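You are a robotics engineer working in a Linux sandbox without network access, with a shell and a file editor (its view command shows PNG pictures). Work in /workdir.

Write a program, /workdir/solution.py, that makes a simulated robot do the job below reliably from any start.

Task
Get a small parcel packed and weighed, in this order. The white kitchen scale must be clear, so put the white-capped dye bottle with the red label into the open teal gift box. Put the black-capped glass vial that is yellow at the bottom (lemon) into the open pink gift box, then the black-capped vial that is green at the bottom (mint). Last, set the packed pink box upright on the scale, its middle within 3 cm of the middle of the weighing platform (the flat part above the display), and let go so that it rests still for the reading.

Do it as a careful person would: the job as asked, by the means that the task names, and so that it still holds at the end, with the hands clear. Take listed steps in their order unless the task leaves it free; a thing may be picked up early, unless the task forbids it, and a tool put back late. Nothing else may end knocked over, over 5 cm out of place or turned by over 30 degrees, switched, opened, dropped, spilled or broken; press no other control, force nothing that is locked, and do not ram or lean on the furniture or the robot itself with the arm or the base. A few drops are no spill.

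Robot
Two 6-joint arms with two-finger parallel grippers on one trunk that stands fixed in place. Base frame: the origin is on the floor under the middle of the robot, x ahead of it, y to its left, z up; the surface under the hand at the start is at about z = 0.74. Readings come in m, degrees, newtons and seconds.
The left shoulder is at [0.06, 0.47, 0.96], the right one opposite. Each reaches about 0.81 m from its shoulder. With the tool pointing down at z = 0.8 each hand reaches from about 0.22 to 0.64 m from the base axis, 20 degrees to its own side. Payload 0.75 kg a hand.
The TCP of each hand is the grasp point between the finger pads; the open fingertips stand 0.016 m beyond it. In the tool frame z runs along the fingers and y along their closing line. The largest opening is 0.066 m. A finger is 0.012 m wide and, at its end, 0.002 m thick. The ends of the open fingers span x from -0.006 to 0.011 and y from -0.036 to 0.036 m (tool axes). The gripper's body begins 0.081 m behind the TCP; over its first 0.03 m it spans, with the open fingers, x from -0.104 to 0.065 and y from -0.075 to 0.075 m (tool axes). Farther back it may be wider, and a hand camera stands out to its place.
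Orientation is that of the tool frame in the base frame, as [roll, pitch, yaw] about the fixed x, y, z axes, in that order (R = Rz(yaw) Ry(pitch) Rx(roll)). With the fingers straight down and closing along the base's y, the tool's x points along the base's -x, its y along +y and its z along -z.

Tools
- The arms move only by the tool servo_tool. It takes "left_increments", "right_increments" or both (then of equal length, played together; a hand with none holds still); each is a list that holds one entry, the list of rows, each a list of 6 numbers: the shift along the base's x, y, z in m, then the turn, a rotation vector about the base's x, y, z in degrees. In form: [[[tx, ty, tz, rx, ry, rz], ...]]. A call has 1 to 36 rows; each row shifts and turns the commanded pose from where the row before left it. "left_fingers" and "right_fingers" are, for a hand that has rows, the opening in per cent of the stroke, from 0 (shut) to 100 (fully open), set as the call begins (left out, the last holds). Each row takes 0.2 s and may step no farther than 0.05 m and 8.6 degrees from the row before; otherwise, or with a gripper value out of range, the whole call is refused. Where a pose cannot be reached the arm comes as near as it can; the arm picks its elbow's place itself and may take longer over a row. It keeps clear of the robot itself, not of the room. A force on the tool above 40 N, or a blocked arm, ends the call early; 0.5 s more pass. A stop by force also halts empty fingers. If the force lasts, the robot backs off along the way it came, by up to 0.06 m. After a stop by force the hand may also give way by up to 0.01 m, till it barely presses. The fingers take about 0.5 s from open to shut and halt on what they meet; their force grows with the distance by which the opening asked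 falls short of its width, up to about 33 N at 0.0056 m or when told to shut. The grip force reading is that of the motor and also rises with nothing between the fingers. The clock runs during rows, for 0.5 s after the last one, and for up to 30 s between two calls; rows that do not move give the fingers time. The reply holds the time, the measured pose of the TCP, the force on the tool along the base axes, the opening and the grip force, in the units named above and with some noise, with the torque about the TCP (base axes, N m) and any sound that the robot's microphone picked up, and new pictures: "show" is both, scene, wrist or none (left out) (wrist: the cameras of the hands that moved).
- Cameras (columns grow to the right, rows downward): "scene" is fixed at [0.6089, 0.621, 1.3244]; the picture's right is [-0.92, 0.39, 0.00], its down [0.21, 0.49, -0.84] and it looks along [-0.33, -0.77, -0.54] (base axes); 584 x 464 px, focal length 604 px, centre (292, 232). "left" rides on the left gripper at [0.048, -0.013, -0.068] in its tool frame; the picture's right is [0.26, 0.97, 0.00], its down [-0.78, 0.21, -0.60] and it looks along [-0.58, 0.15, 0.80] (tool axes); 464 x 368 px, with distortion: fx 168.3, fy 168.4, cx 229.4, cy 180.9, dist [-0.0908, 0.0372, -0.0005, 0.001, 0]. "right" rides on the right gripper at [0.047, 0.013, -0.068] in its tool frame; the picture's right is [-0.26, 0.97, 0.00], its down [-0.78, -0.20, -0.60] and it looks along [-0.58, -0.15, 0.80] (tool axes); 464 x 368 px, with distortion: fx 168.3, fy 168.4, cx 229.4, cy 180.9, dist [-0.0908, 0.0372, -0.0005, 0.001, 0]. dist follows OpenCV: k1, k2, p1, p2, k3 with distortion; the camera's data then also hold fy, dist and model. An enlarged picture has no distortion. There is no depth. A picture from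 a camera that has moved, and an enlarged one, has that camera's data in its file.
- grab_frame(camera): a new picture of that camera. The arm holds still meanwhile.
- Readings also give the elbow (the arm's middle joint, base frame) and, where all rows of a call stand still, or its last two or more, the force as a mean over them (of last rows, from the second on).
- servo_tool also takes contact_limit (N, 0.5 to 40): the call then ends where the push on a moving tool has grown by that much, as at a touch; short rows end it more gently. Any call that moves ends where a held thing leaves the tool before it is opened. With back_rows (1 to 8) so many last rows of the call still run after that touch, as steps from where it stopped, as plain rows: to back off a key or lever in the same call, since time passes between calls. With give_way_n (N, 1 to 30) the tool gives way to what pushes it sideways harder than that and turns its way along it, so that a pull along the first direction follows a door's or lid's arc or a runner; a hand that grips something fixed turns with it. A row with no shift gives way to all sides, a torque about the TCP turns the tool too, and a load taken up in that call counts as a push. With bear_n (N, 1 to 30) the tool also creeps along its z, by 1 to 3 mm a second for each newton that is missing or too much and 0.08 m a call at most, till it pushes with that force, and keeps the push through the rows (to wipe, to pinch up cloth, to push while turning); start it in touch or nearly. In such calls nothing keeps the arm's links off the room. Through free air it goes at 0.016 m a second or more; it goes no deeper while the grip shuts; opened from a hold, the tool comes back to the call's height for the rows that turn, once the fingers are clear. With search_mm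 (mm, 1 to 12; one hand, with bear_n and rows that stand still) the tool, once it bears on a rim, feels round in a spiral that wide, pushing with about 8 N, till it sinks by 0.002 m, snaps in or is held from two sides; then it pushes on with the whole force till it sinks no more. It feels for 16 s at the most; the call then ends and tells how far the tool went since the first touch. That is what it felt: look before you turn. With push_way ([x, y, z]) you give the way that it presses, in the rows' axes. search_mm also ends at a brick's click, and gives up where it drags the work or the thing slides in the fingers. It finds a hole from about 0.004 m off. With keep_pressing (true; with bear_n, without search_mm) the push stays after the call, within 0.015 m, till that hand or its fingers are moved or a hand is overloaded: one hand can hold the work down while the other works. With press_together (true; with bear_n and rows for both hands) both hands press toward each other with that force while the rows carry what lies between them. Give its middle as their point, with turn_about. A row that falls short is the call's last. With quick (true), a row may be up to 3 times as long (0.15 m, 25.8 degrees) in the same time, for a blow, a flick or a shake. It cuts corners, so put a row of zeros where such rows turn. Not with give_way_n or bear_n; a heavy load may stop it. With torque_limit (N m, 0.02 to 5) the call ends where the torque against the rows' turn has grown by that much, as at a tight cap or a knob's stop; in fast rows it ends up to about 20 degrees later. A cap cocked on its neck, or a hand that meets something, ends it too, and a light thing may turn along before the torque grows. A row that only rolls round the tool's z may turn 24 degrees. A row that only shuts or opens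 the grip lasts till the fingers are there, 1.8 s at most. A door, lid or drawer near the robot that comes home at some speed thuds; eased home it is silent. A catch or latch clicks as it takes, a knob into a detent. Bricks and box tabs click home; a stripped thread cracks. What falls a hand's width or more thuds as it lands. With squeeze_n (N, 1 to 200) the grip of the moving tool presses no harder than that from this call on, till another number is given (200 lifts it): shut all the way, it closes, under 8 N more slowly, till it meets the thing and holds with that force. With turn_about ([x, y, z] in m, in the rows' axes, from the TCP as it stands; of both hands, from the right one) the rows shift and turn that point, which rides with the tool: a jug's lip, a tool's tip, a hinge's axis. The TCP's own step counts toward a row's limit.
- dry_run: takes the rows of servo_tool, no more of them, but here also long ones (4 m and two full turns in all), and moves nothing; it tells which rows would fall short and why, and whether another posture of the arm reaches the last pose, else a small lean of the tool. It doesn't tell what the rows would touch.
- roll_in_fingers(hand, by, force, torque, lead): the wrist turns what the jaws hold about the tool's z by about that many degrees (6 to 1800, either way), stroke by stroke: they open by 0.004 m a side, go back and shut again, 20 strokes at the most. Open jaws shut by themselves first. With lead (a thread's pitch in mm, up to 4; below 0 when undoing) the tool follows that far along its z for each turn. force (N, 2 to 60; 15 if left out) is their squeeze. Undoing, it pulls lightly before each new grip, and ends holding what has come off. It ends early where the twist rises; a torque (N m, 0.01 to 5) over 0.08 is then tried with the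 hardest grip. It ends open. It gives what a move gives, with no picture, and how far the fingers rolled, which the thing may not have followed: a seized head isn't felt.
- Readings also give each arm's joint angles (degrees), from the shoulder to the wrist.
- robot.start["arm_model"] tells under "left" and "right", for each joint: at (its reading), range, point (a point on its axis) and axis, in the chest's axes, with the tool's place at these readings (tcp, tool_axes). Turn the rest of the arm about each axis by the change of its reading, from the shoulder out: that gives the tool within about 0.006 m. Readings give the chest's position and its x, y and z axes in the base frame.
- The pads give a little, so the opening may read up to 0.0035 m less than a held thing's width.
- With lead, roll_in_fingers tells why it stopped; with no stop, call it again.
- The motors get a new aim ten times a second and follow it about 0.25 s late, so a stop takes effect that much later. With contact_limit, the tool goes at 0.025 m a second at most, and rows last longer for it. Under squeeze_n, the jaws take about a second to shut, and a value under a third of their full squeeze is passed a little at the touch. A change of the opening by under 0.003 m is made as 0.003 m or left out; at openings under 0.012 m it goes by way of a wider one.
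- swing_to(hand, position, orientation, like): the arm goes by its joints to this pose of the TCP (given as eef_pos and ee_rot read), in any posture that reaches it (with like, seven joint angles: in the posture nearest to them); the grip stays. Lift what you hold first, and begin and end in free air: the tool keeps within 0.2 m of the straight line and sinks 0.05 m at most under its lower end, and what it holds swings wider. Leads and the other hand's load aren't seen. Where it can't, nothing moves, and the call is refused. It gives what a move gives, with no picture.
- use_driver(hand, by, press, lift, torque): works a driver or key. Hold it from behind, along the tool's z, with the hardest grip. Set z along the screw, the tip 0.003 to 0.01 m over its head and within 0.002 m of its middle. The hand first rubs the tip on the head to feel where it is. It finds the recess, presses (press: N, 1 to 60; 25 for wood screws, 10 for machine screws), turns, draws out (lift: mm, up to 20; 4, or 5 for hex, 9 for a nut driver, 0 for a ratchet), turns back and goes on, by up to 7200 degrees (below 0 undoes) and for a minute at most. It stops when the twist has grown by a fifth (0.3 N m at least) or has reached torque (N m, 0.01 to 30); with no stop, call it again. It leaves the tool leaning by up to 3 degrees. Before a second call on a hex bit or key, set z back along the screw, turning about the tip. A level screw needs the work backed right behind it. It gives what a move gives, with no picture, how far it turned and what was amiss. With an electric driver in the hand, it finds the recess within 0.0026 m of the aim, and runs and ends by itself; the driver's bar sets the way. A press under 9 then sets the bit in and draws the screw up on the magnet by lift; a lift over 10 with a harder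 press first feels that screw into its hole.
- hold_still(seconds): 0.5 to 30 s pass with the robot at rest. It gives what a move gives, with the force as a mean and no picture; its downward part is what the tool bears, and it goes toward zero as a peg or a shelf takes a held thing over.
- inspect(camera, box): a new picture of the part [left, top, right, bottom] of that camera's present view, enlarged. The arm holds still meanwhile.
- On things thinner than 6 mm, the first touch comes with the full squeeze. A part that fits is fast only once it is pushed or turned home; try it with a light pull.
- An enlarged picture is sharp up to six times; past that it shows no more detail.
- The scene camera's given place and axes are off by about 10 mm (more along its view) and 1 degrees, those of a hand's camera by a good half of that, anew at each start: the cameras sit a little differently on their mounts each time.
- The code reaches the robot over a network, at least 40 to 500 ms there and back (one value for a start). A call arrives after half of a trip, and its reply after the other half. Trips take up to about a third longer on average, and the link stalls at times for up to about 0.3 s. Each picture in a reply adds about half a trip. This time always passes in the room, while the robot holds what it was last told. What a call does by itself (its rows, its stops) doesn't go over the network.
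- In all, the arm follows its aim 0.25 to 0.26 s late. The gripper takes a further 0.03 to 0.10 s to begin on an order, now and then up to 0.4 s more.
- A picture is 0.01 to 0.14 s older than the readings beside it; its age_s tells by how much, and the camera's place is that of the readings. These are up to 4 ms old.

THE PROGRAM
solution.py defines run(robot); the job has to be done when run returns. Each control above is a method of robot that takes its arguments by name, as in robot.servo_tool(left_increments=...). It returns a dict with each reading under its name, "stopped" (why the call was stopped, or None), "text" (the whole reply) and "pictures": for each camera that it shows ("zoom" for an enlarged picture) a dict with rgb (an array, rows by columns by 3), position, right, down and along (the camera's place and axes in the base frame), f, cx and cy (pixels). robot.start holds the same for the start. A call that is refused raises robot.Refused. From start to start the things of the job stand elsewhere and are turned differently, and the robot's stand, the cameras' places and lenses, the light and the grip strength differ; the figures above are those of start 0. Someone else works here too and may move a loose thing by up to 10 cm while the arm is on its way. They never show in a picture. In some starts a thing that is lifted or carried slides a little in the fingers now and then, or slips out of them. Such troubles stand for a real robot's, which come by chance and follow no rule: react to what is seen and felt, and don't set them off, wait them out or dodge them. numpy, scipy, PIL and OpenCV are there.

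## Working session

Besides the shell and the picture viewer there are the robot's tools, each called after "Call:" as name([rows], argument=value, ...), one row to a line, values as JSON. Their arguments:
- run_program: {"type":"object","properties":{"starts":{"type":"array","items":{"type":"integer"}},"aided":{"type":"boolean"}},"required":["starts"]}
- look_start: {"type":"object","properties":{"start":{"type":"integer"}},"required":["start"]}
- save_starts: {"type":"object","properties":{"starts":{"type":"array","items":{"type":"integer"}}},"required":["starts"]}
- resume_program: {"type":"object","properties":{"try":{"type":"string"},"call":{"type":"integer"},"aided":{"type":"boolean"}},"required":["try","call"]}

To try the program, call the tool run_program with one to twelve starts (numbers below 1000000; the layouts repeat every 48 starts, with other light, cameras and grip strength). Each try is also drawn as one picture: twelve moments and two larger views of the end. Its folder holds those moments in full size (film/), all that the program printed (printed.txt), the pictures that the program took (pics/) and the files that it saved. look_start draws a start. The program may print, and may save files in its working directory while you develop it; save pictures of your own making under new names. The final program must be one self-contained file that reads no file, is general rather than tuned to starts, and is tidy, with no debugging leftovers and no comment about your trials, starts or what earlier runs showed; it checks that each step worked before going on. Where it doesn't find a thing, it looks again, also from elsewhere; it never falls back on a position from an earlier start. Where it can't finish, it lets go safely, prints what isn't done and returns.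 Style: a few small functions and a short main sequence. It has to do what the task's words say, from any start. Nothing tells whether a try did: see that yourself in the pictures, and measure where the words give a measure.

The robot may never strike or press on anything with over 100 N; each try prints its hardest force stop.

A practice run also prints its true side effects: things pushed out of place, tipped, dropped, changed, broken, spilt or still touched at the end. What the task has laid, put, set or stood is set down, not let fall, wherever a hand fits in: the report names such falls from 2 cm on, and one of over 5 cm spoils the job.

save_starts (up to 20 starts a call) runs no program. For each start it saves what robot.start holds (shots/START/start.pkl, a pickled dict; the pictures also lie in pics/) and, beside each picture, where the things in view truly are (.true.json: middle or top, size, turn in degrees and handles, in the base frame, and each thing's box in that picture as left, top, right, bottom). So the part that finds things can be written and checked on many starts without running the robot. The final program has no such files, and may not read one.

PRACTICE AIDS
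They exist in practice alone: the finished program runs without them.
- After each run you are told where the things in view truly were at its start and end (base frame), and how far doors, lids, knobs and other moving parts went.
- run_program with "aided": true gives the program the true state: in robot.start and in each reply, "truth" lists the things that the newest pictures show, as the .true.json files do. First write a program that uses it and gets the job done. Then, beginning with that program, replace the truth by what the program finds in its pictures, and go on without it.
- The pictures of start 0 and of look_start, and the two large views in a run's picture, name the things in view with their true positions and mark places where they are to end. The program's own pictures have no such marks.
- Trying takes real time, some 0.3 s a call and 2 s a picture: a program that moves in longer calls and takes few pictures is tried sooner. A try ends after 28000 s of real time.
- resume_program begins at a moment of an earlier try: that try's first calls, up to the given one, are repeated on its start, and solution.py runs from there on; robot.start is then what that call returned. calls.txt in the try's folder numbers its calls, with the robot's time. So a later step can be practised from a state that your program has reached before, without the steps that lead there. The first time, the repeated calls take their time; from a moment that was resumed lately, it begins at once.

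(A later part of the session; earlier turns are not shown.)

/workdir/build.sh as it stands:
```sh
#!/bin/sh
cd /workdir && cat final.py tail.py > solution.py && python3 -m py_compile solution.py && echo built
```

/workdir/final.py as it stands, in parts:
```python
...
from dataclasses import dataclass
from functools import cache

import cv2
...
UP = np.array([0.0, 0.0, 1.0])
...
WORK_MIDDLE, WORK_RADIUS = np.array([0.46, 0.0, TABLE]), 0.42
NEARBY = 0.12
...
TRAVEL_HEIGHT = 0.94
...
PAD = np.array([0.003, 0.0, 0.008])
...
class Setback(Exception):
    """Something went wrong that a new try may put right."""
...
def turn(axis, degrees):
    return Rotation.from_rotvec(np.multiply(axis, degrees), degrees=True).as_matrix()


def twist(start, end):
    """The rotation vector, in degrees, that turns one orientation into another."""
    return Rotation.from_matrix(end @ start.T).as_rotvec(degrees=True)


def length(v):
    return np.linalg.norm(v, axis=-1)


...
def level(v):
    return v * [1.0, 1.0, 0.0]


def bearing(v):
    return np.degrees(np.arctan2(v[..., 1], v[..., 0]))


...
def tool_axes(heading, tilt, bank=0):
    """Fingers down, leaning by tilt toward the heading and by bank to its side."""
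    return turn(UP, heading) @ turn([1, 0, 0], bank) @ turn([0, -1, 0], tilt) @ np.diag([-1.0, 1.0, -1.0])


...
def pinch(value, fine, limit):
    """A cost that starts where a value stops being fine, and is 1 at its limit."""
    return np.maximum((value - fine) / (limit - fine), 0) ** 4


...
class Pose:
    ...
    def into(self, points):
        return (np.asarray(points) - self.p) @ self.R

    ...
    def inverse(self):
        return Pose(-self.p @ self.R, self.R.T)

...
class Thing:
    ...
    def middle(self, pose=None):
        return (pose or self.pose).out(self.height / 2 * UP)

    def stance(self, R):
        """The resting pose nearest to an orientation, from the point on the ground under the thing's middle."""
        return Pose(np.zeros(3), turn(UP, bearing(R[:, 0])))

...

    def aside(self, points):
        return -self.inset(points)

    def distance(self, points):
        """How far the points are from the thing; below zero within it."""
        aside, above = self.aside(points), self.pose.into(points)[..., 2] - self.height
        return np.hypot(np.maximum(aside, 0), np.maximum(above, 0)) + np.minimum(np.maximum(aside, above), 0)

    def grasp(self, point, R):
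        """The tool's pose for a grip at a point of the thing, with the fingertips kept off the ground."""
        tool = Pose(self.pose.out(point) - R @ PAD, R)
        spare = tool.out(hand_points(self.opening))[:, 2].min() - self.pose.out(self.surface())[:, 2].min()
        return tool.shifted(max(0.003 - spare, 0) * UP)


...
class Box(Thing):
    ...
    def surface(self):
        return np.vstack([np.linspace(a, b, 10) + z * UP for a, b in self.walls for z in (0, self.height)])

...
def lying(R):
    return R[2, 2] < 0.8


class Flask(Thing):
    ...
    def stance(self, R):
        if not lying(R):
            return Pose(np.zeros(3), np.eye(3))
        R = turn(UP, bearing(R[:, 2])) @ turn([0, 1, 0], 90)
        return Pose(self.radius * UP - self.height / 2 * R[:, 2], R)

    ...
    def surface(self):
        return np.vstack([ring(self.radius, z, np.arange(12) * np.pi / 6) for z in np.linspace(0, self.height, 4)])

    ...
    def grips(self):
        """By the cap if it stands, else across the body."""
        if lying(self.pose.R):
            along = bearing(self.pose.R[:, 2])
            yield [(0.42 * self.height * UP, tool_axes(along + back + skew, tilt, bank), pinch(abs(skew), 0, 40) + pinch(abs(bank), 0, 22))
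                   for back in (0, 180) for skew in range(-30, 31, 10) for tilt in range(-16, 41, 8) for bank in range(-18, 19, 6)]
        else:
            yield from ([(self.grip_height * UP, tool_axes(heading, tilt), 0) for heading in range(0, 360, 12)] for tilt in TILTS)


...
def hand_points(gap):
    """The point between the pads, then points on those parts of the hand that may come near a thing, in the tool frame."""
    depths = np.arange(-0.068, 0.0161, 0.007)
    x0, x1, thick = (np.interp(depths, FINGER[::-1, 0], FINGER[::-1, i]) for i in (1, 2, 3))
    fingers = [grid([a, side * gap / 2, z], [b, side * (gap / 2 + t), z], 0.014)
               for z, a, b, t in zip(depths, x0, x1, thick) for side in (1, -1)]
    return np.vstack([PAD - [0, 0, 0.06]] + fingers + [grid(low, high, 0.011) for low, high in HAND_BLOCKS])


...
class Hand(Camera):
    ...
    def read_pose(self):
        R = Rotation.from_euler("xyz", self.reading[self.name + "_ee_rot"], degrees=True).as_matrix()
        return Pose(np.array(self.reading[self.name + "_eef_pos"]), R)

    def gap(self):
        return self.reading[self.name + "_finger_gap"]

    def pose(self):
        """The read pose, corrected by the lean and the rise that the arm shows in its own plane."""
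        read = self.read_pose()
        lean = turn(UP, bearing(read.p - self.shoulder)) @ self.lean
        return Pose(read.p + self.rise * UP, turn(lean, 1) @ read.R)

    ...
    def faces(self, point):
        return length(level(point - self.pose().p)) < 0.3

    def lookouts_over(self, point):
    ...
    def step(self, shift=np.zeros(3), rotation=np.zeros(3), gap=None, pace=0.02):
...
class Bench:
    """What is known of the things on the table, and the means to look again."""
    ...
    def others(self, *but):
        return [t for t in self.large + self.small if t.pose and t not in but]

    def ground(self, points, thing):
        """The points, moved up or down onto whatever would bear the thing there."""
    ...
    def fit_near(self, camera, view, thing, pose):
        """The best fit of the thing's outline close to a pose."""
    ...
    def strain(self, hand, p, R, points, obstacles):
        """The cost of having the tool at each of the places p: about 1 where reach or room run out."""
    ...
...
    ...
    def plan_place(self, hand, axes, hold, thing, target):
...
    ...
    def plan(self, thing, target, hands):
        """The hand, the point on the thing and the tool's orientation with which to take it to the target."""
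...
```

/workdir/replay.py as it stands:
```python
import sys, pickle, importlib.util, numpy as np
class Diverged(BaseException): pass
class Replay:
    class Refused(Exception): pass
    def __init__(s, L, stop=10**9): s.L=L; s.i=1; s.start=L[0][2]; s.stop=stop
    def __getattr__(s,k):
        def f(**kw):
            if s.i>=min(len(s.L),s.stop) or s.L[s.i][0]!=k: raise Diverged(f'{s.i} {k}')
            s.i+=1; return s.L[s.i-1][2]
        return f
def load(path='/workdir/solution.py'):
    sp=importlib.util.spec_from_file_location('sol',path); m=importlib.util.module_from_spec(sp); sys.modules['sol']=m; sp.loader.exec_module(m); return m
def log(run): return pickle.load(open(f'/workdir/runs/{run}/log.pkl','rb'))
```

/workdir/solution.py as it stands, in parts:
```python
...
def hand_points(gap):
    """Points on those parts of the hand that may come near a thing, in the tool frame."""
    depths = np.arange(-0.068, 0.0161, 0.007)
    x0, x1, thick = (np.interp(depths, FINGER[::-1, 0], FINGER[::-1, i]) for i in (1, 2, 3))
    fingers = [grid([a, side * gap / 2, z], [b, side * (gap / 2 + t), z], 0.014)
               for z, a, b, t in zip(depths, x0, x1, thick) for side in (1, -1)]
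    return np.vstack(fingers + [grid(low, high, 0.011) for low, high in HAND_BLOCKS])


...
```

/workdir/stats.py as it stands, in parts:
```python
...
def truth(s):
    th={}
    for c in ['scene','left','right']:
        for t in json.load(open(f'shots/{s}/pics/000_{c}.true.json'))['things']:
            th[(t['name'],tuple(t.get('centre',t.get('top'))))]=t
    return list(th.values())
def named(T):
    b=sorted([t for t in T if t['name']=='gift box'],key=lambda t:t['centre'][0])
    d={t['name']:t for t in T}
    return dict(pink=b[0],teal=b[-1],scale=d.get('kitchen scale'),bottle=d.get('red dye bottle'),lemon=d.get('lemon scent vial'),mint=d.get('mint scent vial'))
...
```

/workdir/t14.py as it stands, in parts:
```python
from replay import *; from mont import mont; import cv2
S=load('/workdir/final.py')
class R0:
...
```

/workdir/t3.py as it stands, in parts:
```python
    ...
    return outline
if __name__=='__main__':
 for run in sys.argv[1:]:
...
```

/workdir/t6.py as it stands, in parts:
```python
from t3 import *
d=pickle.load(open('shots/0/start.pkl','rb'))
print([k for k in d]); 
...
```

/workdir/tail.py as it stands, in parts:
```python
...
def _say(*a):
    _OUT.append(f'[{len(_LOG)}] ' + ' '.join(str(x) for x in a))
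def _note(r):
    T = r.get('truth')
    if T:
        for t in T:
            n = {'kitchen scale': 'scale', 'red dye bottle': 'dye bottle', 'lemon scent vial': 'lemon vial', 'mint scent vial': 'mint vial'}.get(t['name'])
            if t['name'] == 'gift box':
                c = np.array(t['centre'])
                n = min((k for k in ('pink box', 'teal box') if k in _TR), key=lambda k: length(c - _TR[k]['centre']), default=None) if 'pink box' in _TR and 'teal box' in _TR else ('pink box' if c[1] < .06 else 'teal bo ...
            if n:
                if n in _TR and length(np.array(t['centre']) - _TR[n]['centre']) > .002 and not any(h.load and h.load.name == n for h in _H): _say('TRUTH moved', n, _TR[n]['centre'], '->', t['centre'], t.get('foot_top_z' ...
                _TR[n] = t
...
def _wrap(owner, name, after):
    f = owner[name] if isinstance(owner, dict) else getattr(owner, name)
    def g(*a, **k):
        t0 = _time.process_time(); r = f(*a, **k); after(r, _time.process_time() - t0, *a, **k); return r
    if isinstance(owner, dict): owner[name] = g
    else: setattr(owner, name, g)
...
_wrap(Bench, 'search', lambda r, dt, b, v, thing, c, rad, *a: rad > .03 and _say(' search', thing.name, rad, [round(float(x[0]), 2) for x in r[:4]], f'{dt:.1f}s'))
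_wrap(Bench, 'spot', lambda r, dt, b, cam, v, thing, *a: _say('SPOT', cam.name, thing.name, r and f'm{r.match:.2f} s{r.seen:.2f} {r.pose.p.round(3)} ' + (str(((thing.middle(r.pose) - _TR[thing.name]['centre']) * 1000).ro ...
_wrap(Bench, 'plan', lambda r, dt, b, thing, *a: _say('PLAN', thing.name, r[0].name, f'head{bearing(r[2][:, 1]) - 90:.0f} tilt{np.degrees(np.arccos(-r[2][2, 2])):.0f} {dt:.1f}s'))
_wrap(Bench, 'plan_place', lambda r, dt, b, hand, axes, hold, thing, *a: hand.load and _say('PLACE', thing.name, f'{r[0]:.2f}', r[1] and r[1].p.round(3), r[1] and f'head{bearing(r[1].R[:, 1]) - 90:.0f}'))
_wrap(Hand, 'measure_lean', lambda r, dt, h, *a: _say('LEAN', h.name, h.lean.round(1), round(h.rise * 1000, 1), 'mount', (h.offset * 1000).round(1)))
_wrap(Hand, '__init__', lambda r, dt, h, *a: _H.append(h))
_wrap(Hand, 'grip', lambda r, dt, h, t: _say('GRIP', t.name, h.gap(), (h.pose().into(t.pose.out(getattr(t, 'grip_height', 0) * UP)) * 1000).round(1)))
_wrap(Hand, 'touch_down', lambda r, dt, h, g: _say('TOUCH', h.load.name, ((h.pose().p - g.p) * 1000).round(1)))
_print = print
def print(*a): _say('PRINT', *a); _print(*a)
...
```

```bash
        self.lift(height)
        now = self.pose()
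        if length(twist(now.R, goal.R)) > 100:
            middle = (now.p + goal.p) / 2
            self.go(Pose(middle, turn(UP, bearing(middle - self.shoulder) - heading_of(now.R)) @ now.R), 0.03)
        self.go(goal, near)

    def holds(self, thing):
        return max(thing.width - 0.006, 0.0007) < self.gap() < thing.width + 0.012

    def grip(self, thing, point):
        """Shuts the fingers, which bring the thing's point and its axis into the plane between them."""
        self.step(gap=0)
        self.step()
        if not self.holds(thing):
            self.step(gap=thing.opening)
            raise Setback(f"the grip missed the {thing.name}")
        self.taken_at = self.pose()
        seen = self.taken_at.inverse() * thing.pose
        R = Rotation.align_vectors(seen.R[:, 2] * [1, 0, 1], seen.R[:, 2])[0].as_matrix() @ seen.R
        self.load, self.hold = thing, Pose(seen.out(point) * [1, 0, 1] - R @ point, R)

    def touch_down(self, goal):
        """Lowers the load in short steps till something bears it; higher than expected, that takes more proof."""
        self.sink(goal.shifted(0.013 * UP), 0.005)
        stalls = 0
        for _ in range(16):
            before = self.pose().p[2]
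            self.step(-0.003 * UP)
            stalls = stalls + 1 if before - self.pose().p[2] < 0.001 else 0
            if stalls >= (1 if before < goal.p[2] + 0.003 else 4):
                return
        raise Setback(f"nothing bears the {self.load.name}")

    def release(self):
        self.load = None
        self.step(gap=min(self.gap() + 0.018, STROKE))
        self.step()

    def withdraw(self):
        """Puts back what the hand still holds, and rises."""
        if self.load:
            self.travel(self.taken_at.at_height(TRAVEL_HEIGHT), near=0.008)
            self.touch_down(self.taken_at)
            self.release()
        self.lift(TRAVEL_HEIGHT)


# ---------------------------------------------------------------- the work place

class Bench:
    """What is known of the things on the table, and the means to look again."""

    def __init__(self, robot):
        self.hands = [Hand(robot, "left", 1), Hand(robot, "right", -1)]
        self.scene, self.active = SceneCamera(robot, self.hands), self.hands[1]
        self.scale, self.pink, self.teal = Scale("scale"), Box("pink box", PINK), Box("teal box", TEAL)
        self.bottle, self.lemon, self.mint = Bottle("dye bottle"), Vial("lemon vial", True), Vial("mint vial", False)
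        self.large, self.small = [self.scale, self.pink, self.teal], [self.bottle, self.lemon, self.mint]
        self.tried = []

    def others(self, *but):
        return [t for t in self.large + self.small if t.pose and t not in but]

    def ground(self, points, thing):
        """The points, moved up or down onto whatever would bear the thing there."""
        z = np.full(len(points), TABLE)
        if thing is not self.scale and self.scale.pose:
            z[self.scale.inset(points) > 0] = TABLE + self.scale.height
        for box in (self.pink, self.teal):
            if thing in self.small and box.pose:
                z[box.inset(points) > 0] = box.pose.p[2] + box.floor
        return np.c_[points[:, :2], z]

    def send(self, hand, pose):
        """Moves a hand to a pose above the table, with the other one out of its way."""
        if self.active is not hand:
            self.active.travel(self.active.rest, near=0.03)
        self.active = hand
        hand.travel(pose)

    def park(self):
        for _ in range(3):
            with suppress(Setback):
                self.active.withdraw()
                return self.active.travel(self.active.rest, near=0.03)

    # Looking

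    def mask(self, camera, view, thing, point=None):
        """Hides what the robot covers and, if the thing's place is known, what the boxes cover of it."""
        view.uncover()
        screens = camera.screens()
        for box in (self.pink, self.teal):
            if box.pose and box is not thing and point is not None:
                screens += [box.pose.out(box.surface())] if thing in self.large else box.screens(view.eye, point)
        for screen in screens:
            view.cover(screen)

    def in_sight(self, camera, view, thing):
        """Whether enough of the thing would show to tell if it's still at its place."""
        self.mask(camera, view, thing, thing.middle())
        uv, _ = view.across(thing.outline(thing.pose.into(view.eye)), thing.pose)
        return view.clear[view.index(uv)].mean() > 0.33

    def search(self, view, thing, centre, radius, stances, margin):
        """Scores and rough poses of the thing within a square round centre, best first."""
        tile = min(0.06, radius)
        step = max(1.25 * margin, 1.5 / view.pixels_per_metre(centre))
        offsets, found = grid([-tile, -tile, 0], [tile, tile, 0], step), []
        for middle in centre + grid([tile - radius, tile - radius, 0], [radius - tile, radius - tile, 0], 2 * tile):
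            places = self.ground(middle + offsets, thing)
            if tile == radius or view.clear[view.index(view.project(places))].any():
                found.append(max((best_place(view, thing.outline(s.into(view.eye - places.mean(0))), places + s.p, s.R, margin)
                                  for s in stances), key=lambda f: f[0]))
        return sorted(found, key=lambda f: -f[0])

    def fit_near(self, camera, view, thing, pose):
        """The best fit of the thing's outline close to a pose."""
        middle = thing.middle(pose)
        if thing in self.small and view.pixels_per_metre(middle) < 1000 and view.colour([middle]) is not None:
            view = camera.close_up(view, middle)
        self.mask(camera, view, thing, middle)
        stances = [thing.stance(turn(UP, angle) @ pose.R) for angle in (0, -6, 6)]
        _, rough = self.search(view, thing, middle, 0.025, stances, thing.margin)[0]
        rough = refine(view, thing.outline, rough, thing.slack * camera.doubt, 1.5 * thing.margin).pose
        fit = refine(view, thing.outline, rough, thing.slack * camera.doubt / 2, 0.5 * thing.margin)
        fit.marks = thing.shows(view, fit.pose)
        return fit

    def discover(self, camera, view, thing, areas):
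        """Fits in these areas in which the thing's own marks show, and that no other thing accounts for."""
        def free(pose):
            return all(length(thing.middle(pose) - other.middle()) > 0.016 for other in self.others(thing, *self.large))

        for centre, radius in areas:
            for stances, margin in thing.searches():
                self.mask(camera, view, thing)
                roughs = [rough for score, rough in self.search(view, thing, centre, radius, stances, margin) if score > 0.2]
                for rough in [rough for rough in roughs if thing in self.large or free(rough)][:3]:
                    for angle in thing.look_alikes:
                        fit = self.fit_near(camera, view, thing, Pose(rough.p, turn(UP, angle) @ rough.R))
                        if fit.marks and fit.match > 0.55 and fit.worth > 0.42 and (thing in self.large or free(fit.pose)):
                            yield fit

    def spot(self, camera, view, thing, wide=True):
        """Looks for a thing where it was last seen, then nearby, then everywhere. Notes its pose and returns the fit, if any."""
        best, areas = None, [(WORK_MIDDLE, WORK_RADIUS)] * wide
        if thing.pose:
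            areas.insert(0, (thing.middle(), NEARBY))
            fit = self.fit_near(camera, view, thing, thing.pose)
            if fit.match > 0.45 and fit.seen > 0.25 and fit.marks is not False:
                best = fit
        candidates = self.discover(camera, view, thing, areas)
        while (not best or best.match < 0.7) and (fit := next(candidates, None)):
            if not best or fit.worth > 1.1 * best.worth:
                best = fit
        if best:
            thing.seen_at(best.pose)
        return best

    def watch(self, hand, thing):
        """Brings a thing, its contents and the large things near the hand up to date."""
        view, known = hand.view(), thing.pose
        for other in self.large:
            if other not in (thing, hand.load) and hand.faces(other.pose.p) and self.in_sight(hand, view, other):
                self.spot(hand, view, other, wide=False)
        if self.in_sight(hand, view, thing):
            if not self.spot(hand, view, thing, wide=False):
                raise Setback(f"the {thing.name} isn't where it was")
        elif self.spot(self.scene, self.scene.view(), thing, wide=False) and length(thing.pose.p - known.p) < 0.025:
            thing.seen_at(known)
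        for other in thing.contents if hand.load else ():
            if self.in_sight(hand, view, other):
                self.spot(hand, view, other, wide=False)

    def cameras(self, thing):
        """Cameras to look for a thing with, one after another: first as they stand, then from the lookouts."""
        yield self.active
        yield self.scene
        for hand in sorted(self.hands, key=lambda h: h is not self.active):
            for lookout in (hand.lookouts_over(thing.middle()) if thing.pose else []) + hand.lookouts:
                self.send(hand, lookout)
                yield hand
            self.send(hand, hand.rest)
            yield self.scene

    def find(self, *things):
        """Looks till each of the things has been seen anew."""
        missing = list(things)
        for camera in self.cameras(things[-1]):
            view = camera.view()
            for thing in things:
                if thing in missing and self.spot(camera, view, thing):
                    missing.remove(thing)
                elif thing not in missing and self.in_sight(camera, view, thing):
                    self.spot(camera, view, thing, wide=False)
            if not missing:
                return
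        raise Impasse(f"the {missing[0].name} can't be found")

    def survey(self):
        """Finds the things, and by the large ones the errors of both arms and of the scene camera."""
        for hand in self.hands:
            hand.travel(hand.rest, near=0.03)
        view = self.scene.view()
        sighted = {thing: thing.pose.p for thing in self.large + self.small if self.spot(self.scene, view, thing)}
        for hand in self.hands[::-1]:
            for lookout in hand.lookouts:
                self.send(hand, lookout)
                view = hand.view()
                near = [thing for thing in self.large if not thing.pose or hand.faces(thing.pose.p)]
                fits = [fit for thing in near if (fit := self.spot(hand, view, thing))]
                if fits:
                    hand.measure_lean(fits)
                    break
        view = View(view.picture, self.active.correction())
        errors = [thing.pose.p - sighted[thing] for thing in self.large if self.spot(self.active, view, thing) and thing in sighted]
        self.scene.offset = np.median(errors or [np.zeros(3)], 0)
        for thing in sighted.keys() & self.small:
            thing.pose = thing.pose.shifted(self.scene.offset)
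        missing = [thing for thing in self.large + self.small if not thing.pose]
        if missing:
            self.find(*missing)

    # Planning

    def room(self, points, obstacles):
        """The least distance from each set of points to the obstacles and to the robot's stand."""
        stand = np.maximum(points[..., 0] - STAND_FRONT, points[..., 2] - STAND_TOP)
        return np.min([stand] + [thing.distance(points) for thing in obstacles], (0, -1))

    def strain(self, hand, p, R, points, obstacles):
        """The cost of having the tool at each of the places p: about 1 where reach or room run out."""
        stretch, bend, roll = hand.posture(p, R)
        cost = pinch(stretch, 0.5, FULL_STRETCH) + pinch(bend, 45, 15) + pinch(roll, 0, 95)
        if cost.min() < 2.5:
            points = points @ R.T
            points = points[points[:, 2] + p[..., 2].min() < TABLE + 0.15]
            cost = cost + pinch(self.room(p[..., None, :] + points, obstacles), 0.03, 0.004)
        return cost

    def rate_grip(self, hand, thing, point, R, cost):
        """Adds to a grip's cost for strain, for a poor view, and for being like one that was tried before."""
        tool = thing.grasp(point, R)
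        obstacles = self.others(thing) if thing in self.small else self.others(*thing.contents)
        cost += self.strain(hand, tool.p, R, hand_points(thing.opening), obstacles) + 0.2 * abs(R[2, 2] + 0.99)
        if thing in self.small and cost < 2.5:
            sight = np.linspace(thing.middle(), tool.out(LENS) + 0.03 * UP, 30)
            cost += 0.4 * (self.room(sight, obstacles) < 0.007)
            cost += 0.15 * sum(t is thing and h is hand and length(twist(R, tried)) < 25 for t, h, tried in self.tried)
        return cost, point, tool

    def plan_place(self, hand, axes, hold, thing, target):
        """The cost, the tool's pose and the fall that is left, of the best place for a thing taken with these axes."""
        spots, costs = target.spots()
        held = hold.out(thing.surface())
        points = np.vstack([hand_points(thing.width + 0.02), held])
        obstacles = self.others(thing, self.scale, *thing.contents)
        ways = [(turn(UP, angle) @ axes, 0) for angle in range(-150, 151, 10)]
        if lying(axes @ hold.R):
            ways = [(tool_axes(heading, tilt), fall) for heading in range(-150, 151, 15) for tilt in (0, 10, 20)
                    for fall in (0, 0.008, 0.015, 0.025)]
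        best = (np.inf, None, 0)
        for R, fall in ways:
            p = spots + fall * UP - level(R @ thing.middle(hold)) - (held @ R.T)[:, 2].min() * UP
            cost = costs + self.strain(hand, p, R, points, obstacles) + pinch(length(twist(axes, R)), 0, 200) + pinch(fall, 0, 0.025)
            if target is self.scale:
                cost += 0.2 * np.sin(np.radians(2 * bearing(target.pose.R.T @ R @ hold.R[:, 0]))) ** 2
            if cost.min() < best[0]:
                best = (cost.min(), Pose(p[cost.argmin()], R), fall)
        return best

    def plan(self, thing, target, hands):
        """The hand, the point on the thing and the tool's orientation with which to take it to the target."""
        plans = []
        for hand in hands:
            for grips in thing.grips():
                cost, point, tool = min((self.rate_grip(hand, thing, *grip) for grip in grips), key=lambda g: g[0])
                if cost < 2.5:
                    cost += self.plan_place(hand, tool.R, tool.inverse() * thing.pose, thing, target)[0]
                    plans.append((cost, hand, point, tool.R))
        cost, *plan = min(plans, key=lambda p: p[0], default=(np.inf,))
        if cost > 4:
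            raise Setback(f"there's no way in sight to bring the {thing.name} to the {target.name}")
        return plan

    def carry_height(self, hand, goal):
        """How high the hand has to be on its way: a box stays low if nothing is in its path."""
        start, thing = hand.taken_at, hand.load
        if thing in self.small:
            return TRAVEL_HEIGHT
        low = max(start.p[2], goal.p[2]) + 0.035
        way = [Pose(start.p + s * (goal.p - start.p), turn(twist(start.R, goal.R), s) @ start.R) for s in np.linspace(0, 1, 9)]
        swept = np.vstack([(pose.at_height(low) * hand.hold).out(thing.surface()) for pose in way])
        return low if self.room(swept, self.others(thing, *thing.contents)) > 0.012 else TRAVEL_HEIGHT + 0.015


# ---------------------------------------------------------------- the steps

def take(bench, thing, target):
    """Closes in on a thing by eye, and grips it. Returns the hand."""
    hand, point, R = bench.plan(thing, target, bench.hands)
    bench.send(hand, thing.grasp(point, R).backed_off())
    hand.step(gap=thing.opening)
    bench.watch(hand, thing)
    hand, point, R = bench.plan(thing, target, [hand])
    bench.tried.append((thing, hand, R))
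    hand.travel(thing.grasp(point, R).at_height(TRAVEL_HEIGHT), near=0.01)
    for height, near in ((0.065, 0.008), (0.03, 0.003)):
        aim = thing.grasp(point, R)
        hand.sink(aim.shifted(height * UP), near)
        bench.watch(hand, thing)
        if length(thing.grasp(point, R).p - aim.p) > 0.018:
            raise Setback(f"the {thing.name} has moved")
    hand.sink(thing.grasp(point, R), 0.003)
    hand.grip(thing, point)
    return hand


def put(bench, hand, target):
    """Carries what the hand holds to the target, and sets it down there."""
    def aim():
        cost, goal, fall = bench.plan_place(hand, hand.taken_at.R, hand.hold, hand.load, target)
        if cost > 3:
            raise Setback(f"the {hand.name} hand has no room at the {target.name}")
        return goal, fall

    goal, fall = aim()
    height = bench.carry_height(hand, goal)
    hand.travel(goal.backed_off() if hand.load in bench.small else goal.at_height(height), height)
    for _ in range(4):
        bench.watch(hand, target)
        goal, fall = aim()
        now = hand.pose()
        if length(level(goal.p - now.p)) < 0.012 and length(twist(now.R, hand.within_reach(goal.at_height(height)).R)) < 15:
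            break
        hand.travel(goal.at_height(height), height, near=0.008)
    if fall:
        hand.sink(goal, 0.003)
    else:
        hand.touch_down(goal)
    hand.release()
    hand.travel(goal.backed_off())


def bring(bench, thing, target):
    """Gets a thing into or onto its target, till a new look shows that it's there."""
    for attempt in range(TRIES):
        try:
            if attempt:
                bench.active.withdraw()
                bench.find(target, thing)
                if target.bears(thing):
                    return target.contents.append(thing)
            put(bench, take(bench, thing, target), target)
        except Setback as setback:
            print(f"Trying again: {setback}")
    raise Impasse(f"the {thing.name} doesn't get to the {target.name}")


def run(robot):
    bench = Bench(robot)
    steps = [(bench.bottle, bench.teal), (bench.lemon, bench.pink), (bench.mint, bench.pink), (bench.pink, bench.scale)]
    try:
        bench.survey()
        while steps:
            bring(bench, *steps[0])
            steps.pop(0)
        print("The parcel is packed and stands on the scale.")
    except (Impasse, Setback, robot.Refused) as trouble:
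        print(f"Stopped, as {trouble}. Not done:", "; ".join(f"{a.name} to {b.name}" for a, b in steps))
    bench.park()
'''
head=head.replace("TRIES = 9\n","TILTS = range(0, 49, 4)\nTRIES = 9\n")
open('final.py','w').write(head+body)
E
python3 -c "import scipy;print(scipy.__version__)"; wc -l final.py
```

```text
1.16.1
1065 final.py
```

```bash
cd /workdir && python3 - <<'E'
s=open('final.py').read()
def rep(a,b,n=1):
    global s
    assert s.count(a)==n,(a,s.count(a)); s=s.replace(a,b)
rep('from functools import cache\n','from functools import cache, partial\n')
rep('''    def distance(self, points):
        """How far the points are from the thing; below zero within it."""
        aside, above = self.aside(points), self.pose.into(points)[..., 2] - self.height
''','''    def distance(self, points, hollow):
        """How far the points are from the thing, below zero within it; or, if it's hollow, from its walls."""
        aside, above = self.aside(points), self.pose.into(points)[..., 2] - self.height
        aside = abs(aside) if hollow else aside
''')
rep('''    def aside(self, points):
        """The box counts as hollow for a set of points of which the first lies in it or on its wall."""
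        inset = self.inset(points)
        return np.where(inset[..., :1] > -0.008, abs(inset), -inset)

''','')
rep('"""The point between the pads, then points on those parts','"""Points on those parts')
rep('np.vstack([PAD - [0, 0, 0.06]] + fingers +','np.vstack(fingers +')
rep('''    def room(self, points, obstacles):''','''    def obstacles(self, point, *but):
        """For each of the other things, what gives distances from it; a box is hollow for work at a point in it."""
        return [partial(t.distance, hollow=isinstance(t, Box) and t.inset(point) > -0.005) for t in self.others(*but)]

    def room(self, points, obstacles):''')
rep('[thing.distance(points) for thing in obstacles]','[distance(points) for distance in obstacles]')
rep('obstacles = self.others(thing) if thing in self.small else self.others(*thing.contents)','obstacles = self.obstacles(thing.pose.out(point), *([thing] if thing in self.small else thing.contents))')
rep('obstacles = self.others(thing, self.scale, *thing.contents)','obstacles = self.obstacles(target.pose.p, thing, self.scale, *thing.contents)')
rep('self.room(swept, self.others(thing, *thing.contents))','self.room(swept, self.obstacles(start.p, thing, *thing.contents))')
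rep('''            if target is self.scale:
''','''            cost += 0.5 * np.minimum(length(level(p - hand.pose().p)), 0.05)
            if target is self.scale:
''')
rep('''                    return target.contents.append(thing)
''','''                    target.contents.append(thing)
                    return
''')
rep('''        self.step(gap=0)
        self.step()
''','''        self.step(gap=0)
''')
rep('''STROKE))
        self.step()
''','''STROKE))
''')
rep('self.pose().p)) < 0.3\n','self.pose().p)) < 0.33\n')
rep('''        best, areas = None, [(WORK_MIDDLE, WORK_RADIUS)] * wide
        if thing.pose:
            areas.insert(0, (thing.middle(), NEARBY))
            fit = self.fit_near(camera, view, thing, thing.pose)
            if fit.match > 0.45 and fit.seen > 0.25 and fit.marks is not False:
                best = fit
''','''        best, areas = None, []
        if thing.pose:
            areas.append((thing.middle(), NEARBY))
            fit = self.fit_near(camera, view, thing, thing.pose)
            if fit.match > 0.45 and fit.seen > 0.25 and fit.marks is not False:
                best = fit
        if wide and not best:
            areas.append((WORK_MIDDLE, WORK_RADIUS))
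''')
open('final.py','w').write(s)
t=open('tail.py').read()
s=t
rep("_wrap(Bench, 'spot', lambda r, dt, b, cam, v, thing, *a:","_wrap(Bench, 'spot', lambda r, dt, b, cam, v, thing, *a, **k:")
rep("f'm{r.match:.2f} s{r.seen:.2f} {r.pose.p.round(3)} '","f'm{r.match:.2f} s{r.seen:.2f} {r.pose.p.round(3)} ' + ('LYING ' if lying(r.pose.R) else '')")
rep("lambda r, dt, h, t: _say('GRIP', t.name, h.gap(), (h.pose().into(t.pose.out(getattr(t, 'grip_height', 0) * UP)) * 1000).round(1))","lambda r, dt, h, t, pt: _say('GRIP', t.name, h.gap(), (h.pose().into(t.pose.out(pt)) * 1000).round(1))")
rep("r[1] and f'head{bearing(r[1].R[:, 1]) - 90:.0f}')","r[1] and f'head{bearing(r[1].R[:, 1]) - 90:.0f}', 'fall', r[2])")
rep("and not any(h.load and h.load.name == n for h in _H)","and not any(h.load and (h.load.name == n or h.load.name == 'pink box' and 'vial' in n) for h in _H)")
rep("t.get('foot_top_z'))","t.get('foot_top_z'), t.get('tilt'))")
rep("_print = print","_wrap(Bench, 'carry_height', lambda r, dt, *a: r != TRAVEL_HEIGHT and _say('CARRY', round(r, 3)))\n_print = print")
open('tail.py','w').write(s)
E
./build.sh && cat > t15.py <<'E'
# offline: plan feasibility for upright and lying things over the layouts
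from replay import *; from stats import truth,named; import time,sys
S=load('/workdir/final.py')
class R0:
    def __init__(s,st): s.start=st
b=S.Bench(R0(pickle.load(open('shots/0/start.pkl','rb'))))
for h in b.hands: h.reading=dict(h.reading); h.reading[h.name+'_eef_pos']=h.rest.p
def setup(s):
    N=named(truth(s))
    P=lambda t,z,yaw=0:S.Pose(np.r_[t['centre'][:2],z],S.turn(S.UP,yaw))
    b.scale.pose=P(N['scale'],.74,N['scale']['yaw']+90); b.pink.pose=P(N['pink'],.74,N['pink']['yaw']); b.teal.pose=P(N['teal'],.74,N['teal']['yaw'])
    b.bottle.pose=P(N['bottle'],.758); b.lemon.pose=P(N['lemon'],.74) if N['lemon'] else S.Pose(b.scale.pose.out(b.scale.pan)*[1,1,0]+[.122,-.13,.74],np.eye(3))
    b.mint.pose=P(N['mint'],.74) if N['mint'] else S.Pose(b.scale.pose.out(b.scale.pan)*[1,1,0]+[.062,-.38,.74],np.eye(3))
    b.pink.contents=[]; b.teal.contents=[]
def report(th,tg):
    t0=time.time()
    try: hand,pt,R=b.plan(th,tg,b.hands)
    except S.Setback as e: return None,'NONE'
    tool=th.grasp(pt,R); c,_,_=b.rate_grip(hand,th,pt,R,0); room=b.room(tool.out(S.hand_points(th.opening)),b.obstacles(th.pose.out(pt),*([th] if th in b.small else th.contents)))
    hold=tool.inverse()*th.pose; c2,goal,fall=b.plan_place(hand,R,hold,th,tg)
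    room2=b.room(goal.out(np.vstack([S.hand_points(th.width+.02),hold.out(th.surface())])),b.obstacles(tg.pose.p,th,b.scale,*th.contents))
    return goal*hold,f'{hand.name[0]} t{np.degrees(np.arccos(-R[2,2])):.0f} b{np.degrees(np.arcsin(R[2,1])):.0f} c{c:.2f} r{room*1000:.0f} | c{c2:.2f} r{room2*1000:.0f} f{fall*1000:.0f} {time.time()-t0:.0f}s'
if __name__=='__main__':
  rng=np.random.default_rng(int(sys.argv[1]))
  for s in range(int(sys.argv[1]),48,4):
    out=[]
    for name,tg in(('bottle','teal'),('lemon','pink'),('mint','pink')):
        setup(s); th=getattr(b,name)
        if name!='bottle': b.bottle.pose=b.teal.pose
        if name=='mint': b.lemon.pose=S.Pose(b.pink.pose.out([.02,0,.004]),np.eye(3)); b.pink.contents=[b.lemon]
        for _ in range(50):
            a=rng.uniform(0,360); st=th.stance(S.turn(S.UP,a+rng.normal()*25)@S.turn([0,1,0],90)); old=th.pose
            g=b.ground((old.p+S.turn(S.UP,a)@[rng.uniform(.025,.055),0,0])[None],th)[0]; th.pose=S.Pose(g+st.p,st.R)
            if b.room(th.pose.out(th.surface())+[0,0,.001],b.obstacles(g,th))>0: break
            th.pose=old
        out.append(report(th,getattr(b,tg))[1])
    print(s,' || '.join(out),flush=True)
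E
(python3 t15.py 0 > /tmp/a0.txt 2>&1 & python3 t15.py 1 > /tmp/a1.txt 2>&1; wait); cat /tmp/a0.txt /tmp/a1.txt
```

```text
built
0 l t0 b0 c0.77 r7 | c0.68 r9 f15 5s || r t40 b6 c0.73 r21 | c0.08 r20 f8 7s || r t0 b0 c0.01 r24 | c0.99 r5 f15 6s
/workdir/t15.py:22: RuntimeWarning: invalid value encountered in arccos
  return goal*hold,f'{hand.name[0]} t{np.degrees(np.arccos(-R[2,2])):.0f} b{np.degrees(np.arcsin(R[2,1])):.0f} c{c:.2f} r{room*1000:.0f} | c{c2:.2f} r{room2*1000:.0f} f{fall*1000:.0f} {time.time()-t0:.0f}s'
4 l tnan b0 c0.56 r7 | c0.40 r12 f15 6s || r t34 b-12 c0.51 r20 | c0.10 r19 f8 6s || r t20 b12 c0.20 r13 | c0.64 r7 f0 5s
8 l t0 b0 c0.56 r7 | c0.29 r16 f15 6s || r t32 b6 c0.29 r16 | c0.08 r19 f8 8s || r t8 b0 c0.00 r32 | c0.95 r5 f8 6s
12 l t0 b0 c0.57 r7 | c1.36 r5 f8 4s || l t25 b6 c0.16 r37 | c0.40 r12 f15 8s || r t8 b0 c0.02 r26 | c0.77 r7 f8 5s
16 l tnan b0 c0.57 r7 | c0.78 r11 f15 5s || NONE || r t8 b0 c0.00 r26 | c0.82 r6 f8 6s
20 l t0 b0 c0.67 r7 | c0.40 r16 f15 6s || l t17 b6 c0.15 r18 | c1.94 r0 f8 3s || r t25 b6 c0.42 r19 | c0.53 r12 f15 6s
24 l t0 b0 c0.60 r7 | c0.44 r13 f15 6s || r t14 b-12 c0.43 r13 | c0.20 r14 f8 6s || r t10 b6 c0.10 r19 | c0.86 r7 f8 6s
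28 l t0 b0 c0.57 r7 | c0.78 r11 f15 5s || r t41 b12 c1.89 r33 | c0.07 r21 f0 6s || r t17 b6 c0.06 r22 | c0.60 r9 f8 5s
32 l t0 b0 c0.62 r7 | c0.42 r13 f15 6s || r t32 b6 c0.30 r52 | c0.07 r19 f8 7s || r t17 b6 c0.03 r26 | c0.90 r6 f15 5s
36 l t0 b0 c0.56 r7 | c2.83 r0 f0 1s || l t32 b-6 c0.24 r22 | c0.19 r19 f8 7s || r t8 b0 c0.00 r89 | c0.70 r8 f15 5s
40 l t0 b0 c0.56 r7 | c0.26 r17 f15 6s || r t32 b-6 c0.29 r23 | c0.11 r19 f8 6s || r t10 b6 c0.05 r26 | c0.68 r7 f8 6s
44 l t0 b0 c0.60 r7 | c1.59 r9 f8 2s || r t27 b-12 c0.85 r8 | c0.11 r17 f8 6s || r t14 b12 c0.01 r24 | c0.88 r6 f8 6s
1 l t0 b0 c0.67 r7 | c0.37 r13 f15 6s || r t32 b6 c0.26 r25 | c0.10 r18 f8 6s || r t17 b6 c0.07 r48 | c0.56 r9 f8 5s
5 l t0 b0 c0.61 r7 | c0.38 r13 f15 6s || l t17 b-6 c0.43 r9 | c1.23 r4 f8 3s || r t20 b12 c0.19 r15 | c0.57 r8 f0 5s
9 l t0 b0 c0.56 r7 | c2.16 r0 f0 2s || l t32 b6 c0.24 r19 | c0.52 r10 f8 7s || r t17 b6 c0.11 r23 | c1.02 r8 f15 6s
13 l t0 b0 c0.64 r7 | c0.42 r12 f15 6s || l t34 b-12 c0.26 r22 | c0.32 r17 f15 7s || r t8 b0 c0.00 r86 | c0.86 r9 f15 5s
17 l t0 b0 c0.65 r7 | c0.36 r16 f15 6s || l t20 b-12 c1.85 r4 | c0.14 r18 f8 5s || r t8 b0 c0.01 r25 | c0.78 r8 f15 6s
21 l t0 b0 c0.61 r7 | c0.47 r11 f15 6s || r t17 b-6 c0.04 r54 | c0.17 r15 f8 8s || r t17 b-6 c0.05 r35 | c0.68 r7 f8 5s
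25 l t0 b0 c0.56 r7 | c0.42 r12 f15 6s || l t27 b-12 c0.39 r10 | c0.91 r14 f15 5s || r t8 b0 c0.00 r33 | c0.82 r6 f8 5s
29 l t0 b0 c0.61 r7 | c0.61 r10 f15 6s || r t34 b12 c0.31 r33 | c0.11 r19 f8 7s || r t17 b6 c0.16 r106 | c0.66 r9 f8 5s
33 l t0 b0 c0.66 r7 | c0.56 r12 f15 6s || r t32 b-6 c0.34 r78 | c0.12 r18 f8 7s || r t8 b0 c0.08 r24 | c0.79 r6 f8 5s
37 l t0 b0 c0.56 r7 | c0.41 r13 f15 6s || r t40 b0 c0.59 r19 | c0.08 r21 f8 7s || r t17 b-6 c0.04 r45 | c0.73 r6 f8 5s
41 l t0 b0 c0.58 r7 | c1.18 r6 f8 3s || r t32 b0 c0.21 r19 | c0.08 r19 f8 7s || r t17 b-6 c0.07 r68 | c0.55 r8 f0 5s
45 l t8 b0 c0.64 r7 | c2.09 r0 f0 2s || r t32 b6 c0.29 r39 | c0.11 r18 f8 5s || r t8 b0 c0.00 r39 | c0.95 r5 f8 5s
```

```bash
cd /workdir && python3 - <<'E'
s=open('final.py').read()
def rep(a,b,n=1):
    global s
    assert s.count(a)==n,(a,s.count(a)); s=s.replace(a,b)
rep('''        """For each of the other things, what gives distances from it; a box is hollow for work at a point in it."""
        return [partial(t.distance, hollow=isinstance(t, Box) and t.inset(point) > -0.005) for t in self.others(*but)]
''','''        """What gives distances from each thing round a point. For work in it a box is hollow; on it, the scale is ground."""
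        inside = {t: t in self.large and t.inset(point) > -0.005 for t in self.others(*but) if length(t.pose.p - point) < 0.3}
        return [partial(t.distance, hollow=within) for t, within in inside.items() if not (within and t is self.scale)]
''')
rep('self.obstacles(target.pose.p, thing, self.scale, *thing.contents)','self.obstacles(target.pose.p, thing, *thing.contents)')
rep('self.obstacles(start.p, thing, *thing.contents)','self.obstacles((start.p + goal.p) / 2, thing, self.scale, *thing.contents)')
rep('''            along = bearing(self.pose.R[:, 2])
            yield [(0.42 * self.height * UP, tool_axes(along + back + skew, tilt, bank), pinch(abs(skew), 0, 40) + pinch(abs(bank), 0, 22))
                   for back in (0, 180) for skew in range(-30, 31, 10) for tilt in range(-16, 41, 8) for bank in range(-18, 19, 6)]
''','''            point, along = 0.42 * self.height * UP, bearing(self.pose.R[:, 2])
            yield from ([(point, tool_axes(along + back + skew, tilt, bank), pinch(abs(skew), 0, 40) + pinch(abs(bank), 0, 22))
                         for skew in range(-30, 31, 10) for bank in range(-18, 19, 6)] for back in (0, 180) for tilt in range(-24, 41, 8))
''')
rep('''for heading in range(-150, 151, 15) for tilt in (0, 10, 20)
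                    for fall in (0, 0.008, 0.015, 0.025)]''','''for heading in range(-150, 151, 15) for tilt in range(0, 41, 10)
                    for fall in (0, 0.008, 0.015, 0.025, 0.035)]''')
rep('''            p = spots + fall * UP - level(R @ thing.middle(hold)) - (held @ R.T)[:, 2].min() * UP
            cost = costs + self.strain(hand, p, R, points, obstacles) + pinch(length(twist(axes, R)), 0, 200) + pinch(fall, 0, 0.025)
            cost += 0.5 * np.minimum(length(level(p - hand.pose().p)), 0.05)
            if target is self.scale:
                cost += 0.2 * np.sin(np.radians(2 * bearing(target.pose.R.T @ R @ hold.R[:, 0]))) ** 2
            if cost.min() < best[0]:
                best = (cost.min(), Pose(p[cost.argmin()], R), fall)
''','''            p = spots + fall * UP - level(R @ thing.middle(hold)) - (held @ R.T)[:, 2].min() * UP
            cost = costs + pinch(length(twist(axes, R)), 0, 200) + (fall / 0.032) ** 2 + 0.5 * np.minimum(length(level(p - here)), 0.05)
            if target is self.scale:
                cost += 0.2 * np.sin(np.radians(2 * bearing(target.pose.R.T @ R @ hold.R[:, 0]))) ** 2
            if cost.min() < best[0]:
                cost += self.strain(hand, p, R, points, obstacles)
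            if cost.min() < best[0]:
                best = (cost.min(), Pose(p[cost.argmin()], R), fall)
''')
rep('''        best = (np.inf, None, 0)
''','''        best, here = (np.inf, None, 0), hand.pose().p
''')
rep('''        plans = []
        for hand in hands:
            for grips in thing.grips():
                cost, point, tool = min((self.rate_grip(hand, thing, *grip) for grip in grips), key=lambda g: g[0])
                if cost < 2.5:
                    cost += self.plan_place(hand, tool.R, tool.inverse() * thing.pose, thing, target)[0]
                    plans.append((cost, hand, point, tool.R))
        cost, *plan = min(plans, key=lambda p: p[0], default=(np.inf,))
        if cost > 4:
            raise Setback(f"there's no way in sight to bring the {thing.name} to the {target.name}")
        return plan
''','''        grips = [min((self.rate_grip(hand, thing, *grip) for grip in alike), key=lambda g: g[0])
                 for hand in hands for alike in thing.grips()]
        least, plan = 4, None
        for cost, hand, point, tool in sorted(grips, key=lambda g: g[0]):
            if cost < min(0.8 * least, 2.5):
                cost += self.plan_place(hand, tool.R, tool.inverse() * thing.pose, thing, target)[0]
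                if cost < least:
                    least, plan = cost, (hand, point, tool.R)
        if not plan:
            raise Setback(f"there's no way in sight to bring the {thing.name} to the {target.name}")
        return plan
''')
rep('return cost, point, tool\n','return cost, hand, point, tool\n')
open('final.py','w').write(s)
E
sed -i 's/c,_,_=b.rate_grip/c,_,_,_=b.rate_grip/; s/b.obstacles(tg.pose.p,th,b.scale,/b.obstacles(tg.pose.p,th,/; s/np.arccos(-R\[2,2\])/np.arccos(min(1,-R[2,2]))/' t15.py
./build.sh && cat > t16.py <<'E'
from t15 import *
for s in range(int(sys.argv[1]),48,6):
    setup(s); out=[]
    for name,tg in(('bottle','teal'),('lemon','pink'),('mint','pink'),('pink','scale')):
        th,T=getattr(b,name),getattr(b,tg); p,txt=report(th,T); out.append(txt); th.pose=p or th.pose; T.contents.append(th)
    b.scale.contents=[]
    print(s,' || '.join(out),flush=True)
E
(python3 t16.py 0 > /tmp/a0.txt 2>&1 & python3 t16.py 1 > /tmp/a1.txt 2>&1; wait); cat /tmp/a0.txt /tmp/a1.txt
```

```text
built
0 l t16 b0 c0.02 r91 | c0.17 r16 f0 1s || l t24 b0 c0.06 r27 | c0.76 r13 f0 3s || r t0 b0 c0.05 r18 | c0.19 r14 f0 2s || l t20 b0 c0.20 r17 | c0.09 r75 f0 0s
6 l t16 b0 c0.02 r83 | c0.14 r22 f0 1s || l t20 b0 c0.16 r26 | c0.13 r18 f0 1s || r t16 b0 c0.01 r74 | c0.21 r17 f0 2s || l t16 b0 c0.08 r17 | c0.06 r69 f0 0s
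12 l t24 b0 c0.22 r84 | c0.48 r12 f0 1s || l t16 b0 c0.02 r53 | c0.12 r17 f0 2s || r t12 b0 c0.01 r37 | c0.11 r18 f0 1s || l t12 b0 c0.08 r17 | c0.05 r102 f0 0s
18 l t12 b0 c0.00 r92 | c0.05 r21 f0 1s || r t24 b0 c0.50 r22 | c0.36 r13 f0 2s || r t16 b0 c0.29 r14 | c0.14 r19 f0 1s || r t36 b0 c0.39 r17 | c0.31 r45 f0 0s
24 l t8 b0 c0.00 r73 | c0.05 r23 f0 1s || r t20 b0 c0.14 r21 | c0.19 r19 f0 2s || r t12 b0 c0.13 r17 | c0.11 r19 f0 1s || r t24 b0 c0.16 r17 | c0.25 r49 f0 0s
30 l t12 b0 c0.00 r92 | c0.05 r24 f0 1s || l t24 b0 c0.05 r35 | c0.28 r13 f0 1s || r t0 b0 c0.00 r37 | c0.17 r14 f0 2s || l t20 b0 c0.10 r17 | c0.10 r44 f0 0s
36 l t40 b0 c0.66 r85 | c1.55 r11 f0 1s || l t20 b0 c0.16 r20 | c0.12 r18 f0 2s || r t8 b0 c0.00 r85 | c0.05 r23 f0 1s || l t8 b0 c0.07 r17 | c0.05 r75 f0 0s
42 l t8 b0 c0.00 r71 | c0.03 r23 f0 1s || l t20 b0 c0.14 r29 | c0.11 r19 f0 2s || r t8 b0 c0.00 r81 | c0.05 r22 f0 1s || l t8 b0 c0.07 r17 | c0.05 r46 f0 0s
1 l t8 b0 c0.00 r87 | c0.03 r24 f0 1s || l t28 b0 c0.05 r59 | c0.77 r10 f0 3s || r t16 b0 c0.15 r22 | c0.27 r15 f0 2s || l t28 b0 c0.14 r17 | c0.22 r53 f0 0s
7 l t8 b0 c0.00 r64 | c0.04 r21 f0 1s || r t20 b0 c0.13 r39 | c0.25 r18 f0 3s || r t8 b0 c0.21 r19 | c0.10 r20 f0 1s || r t32 b0 c0.43 r17 | c0.18 r35 f0 0s
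13 l t12 b0 c0.00 r70 | c0.03 r25 f0 1s || l t20 b0 c0.14 r45 | c0.14 r17 f0 2s || r t12 b0 c0.02 r63 | c0.12 r17 f0 1s || l t16 b0 c0.07 r17 | c0.07 r40 f0 0s
19 l t24 b0 c0.06 r95 | c0.29 r15 f0 2s || r t24 b0 c0.86 r15 | c0.34 r12 f0 3s || r t0 b0 c0.00 r56 | c0.04 r25 f0 1s || l t28 b0 c0.17 r17 | c0.12 r59 f0 0s
25 l t12 b0 c0.00 r96 | c0.04 r24 f0 1s || l t24 b0 c0.06 r22 | c0.44 r13 f0 2s || r t0 b0 c0.00 r36 | c0.25 r13 f0 2s || l t16 b0 c0.11 r17 | c0.07 r84 f0 0s
31 l t16 b0 c0.05 r96 | c0.11 r18 f0 1s || l t16 b0 c0.02 r27 | c0.22 r17 f0 2s || r t0 b0 c0.03 r19 | c0.22 r14 f0 2s || l t12 b0 c0.09 r17 | c0.07 r74 f0 0s
37 l t8 b0 c0.00 r69 | c0.05 r22 f0 1s || l t20 b0 c0.14 r23 | c0.14 r17 f0 2s || r t0 b0 c0.00 r70 | c0.28 r12 f0 2s || l t16 b0 c0.10 r17 | c0.07 r34 f0 0s
43 l t4 b0 c0.00 r69 | c0.03 r24 f0 1s || l t20 b0 c0.02 r48 | c0.24 r16 f0 2s || r t12 b0 c0.08 r20 | c0.24 r16 f0 1s || l t16 b0 c0.14 r17 | c0.09 r34 f0 0s
```

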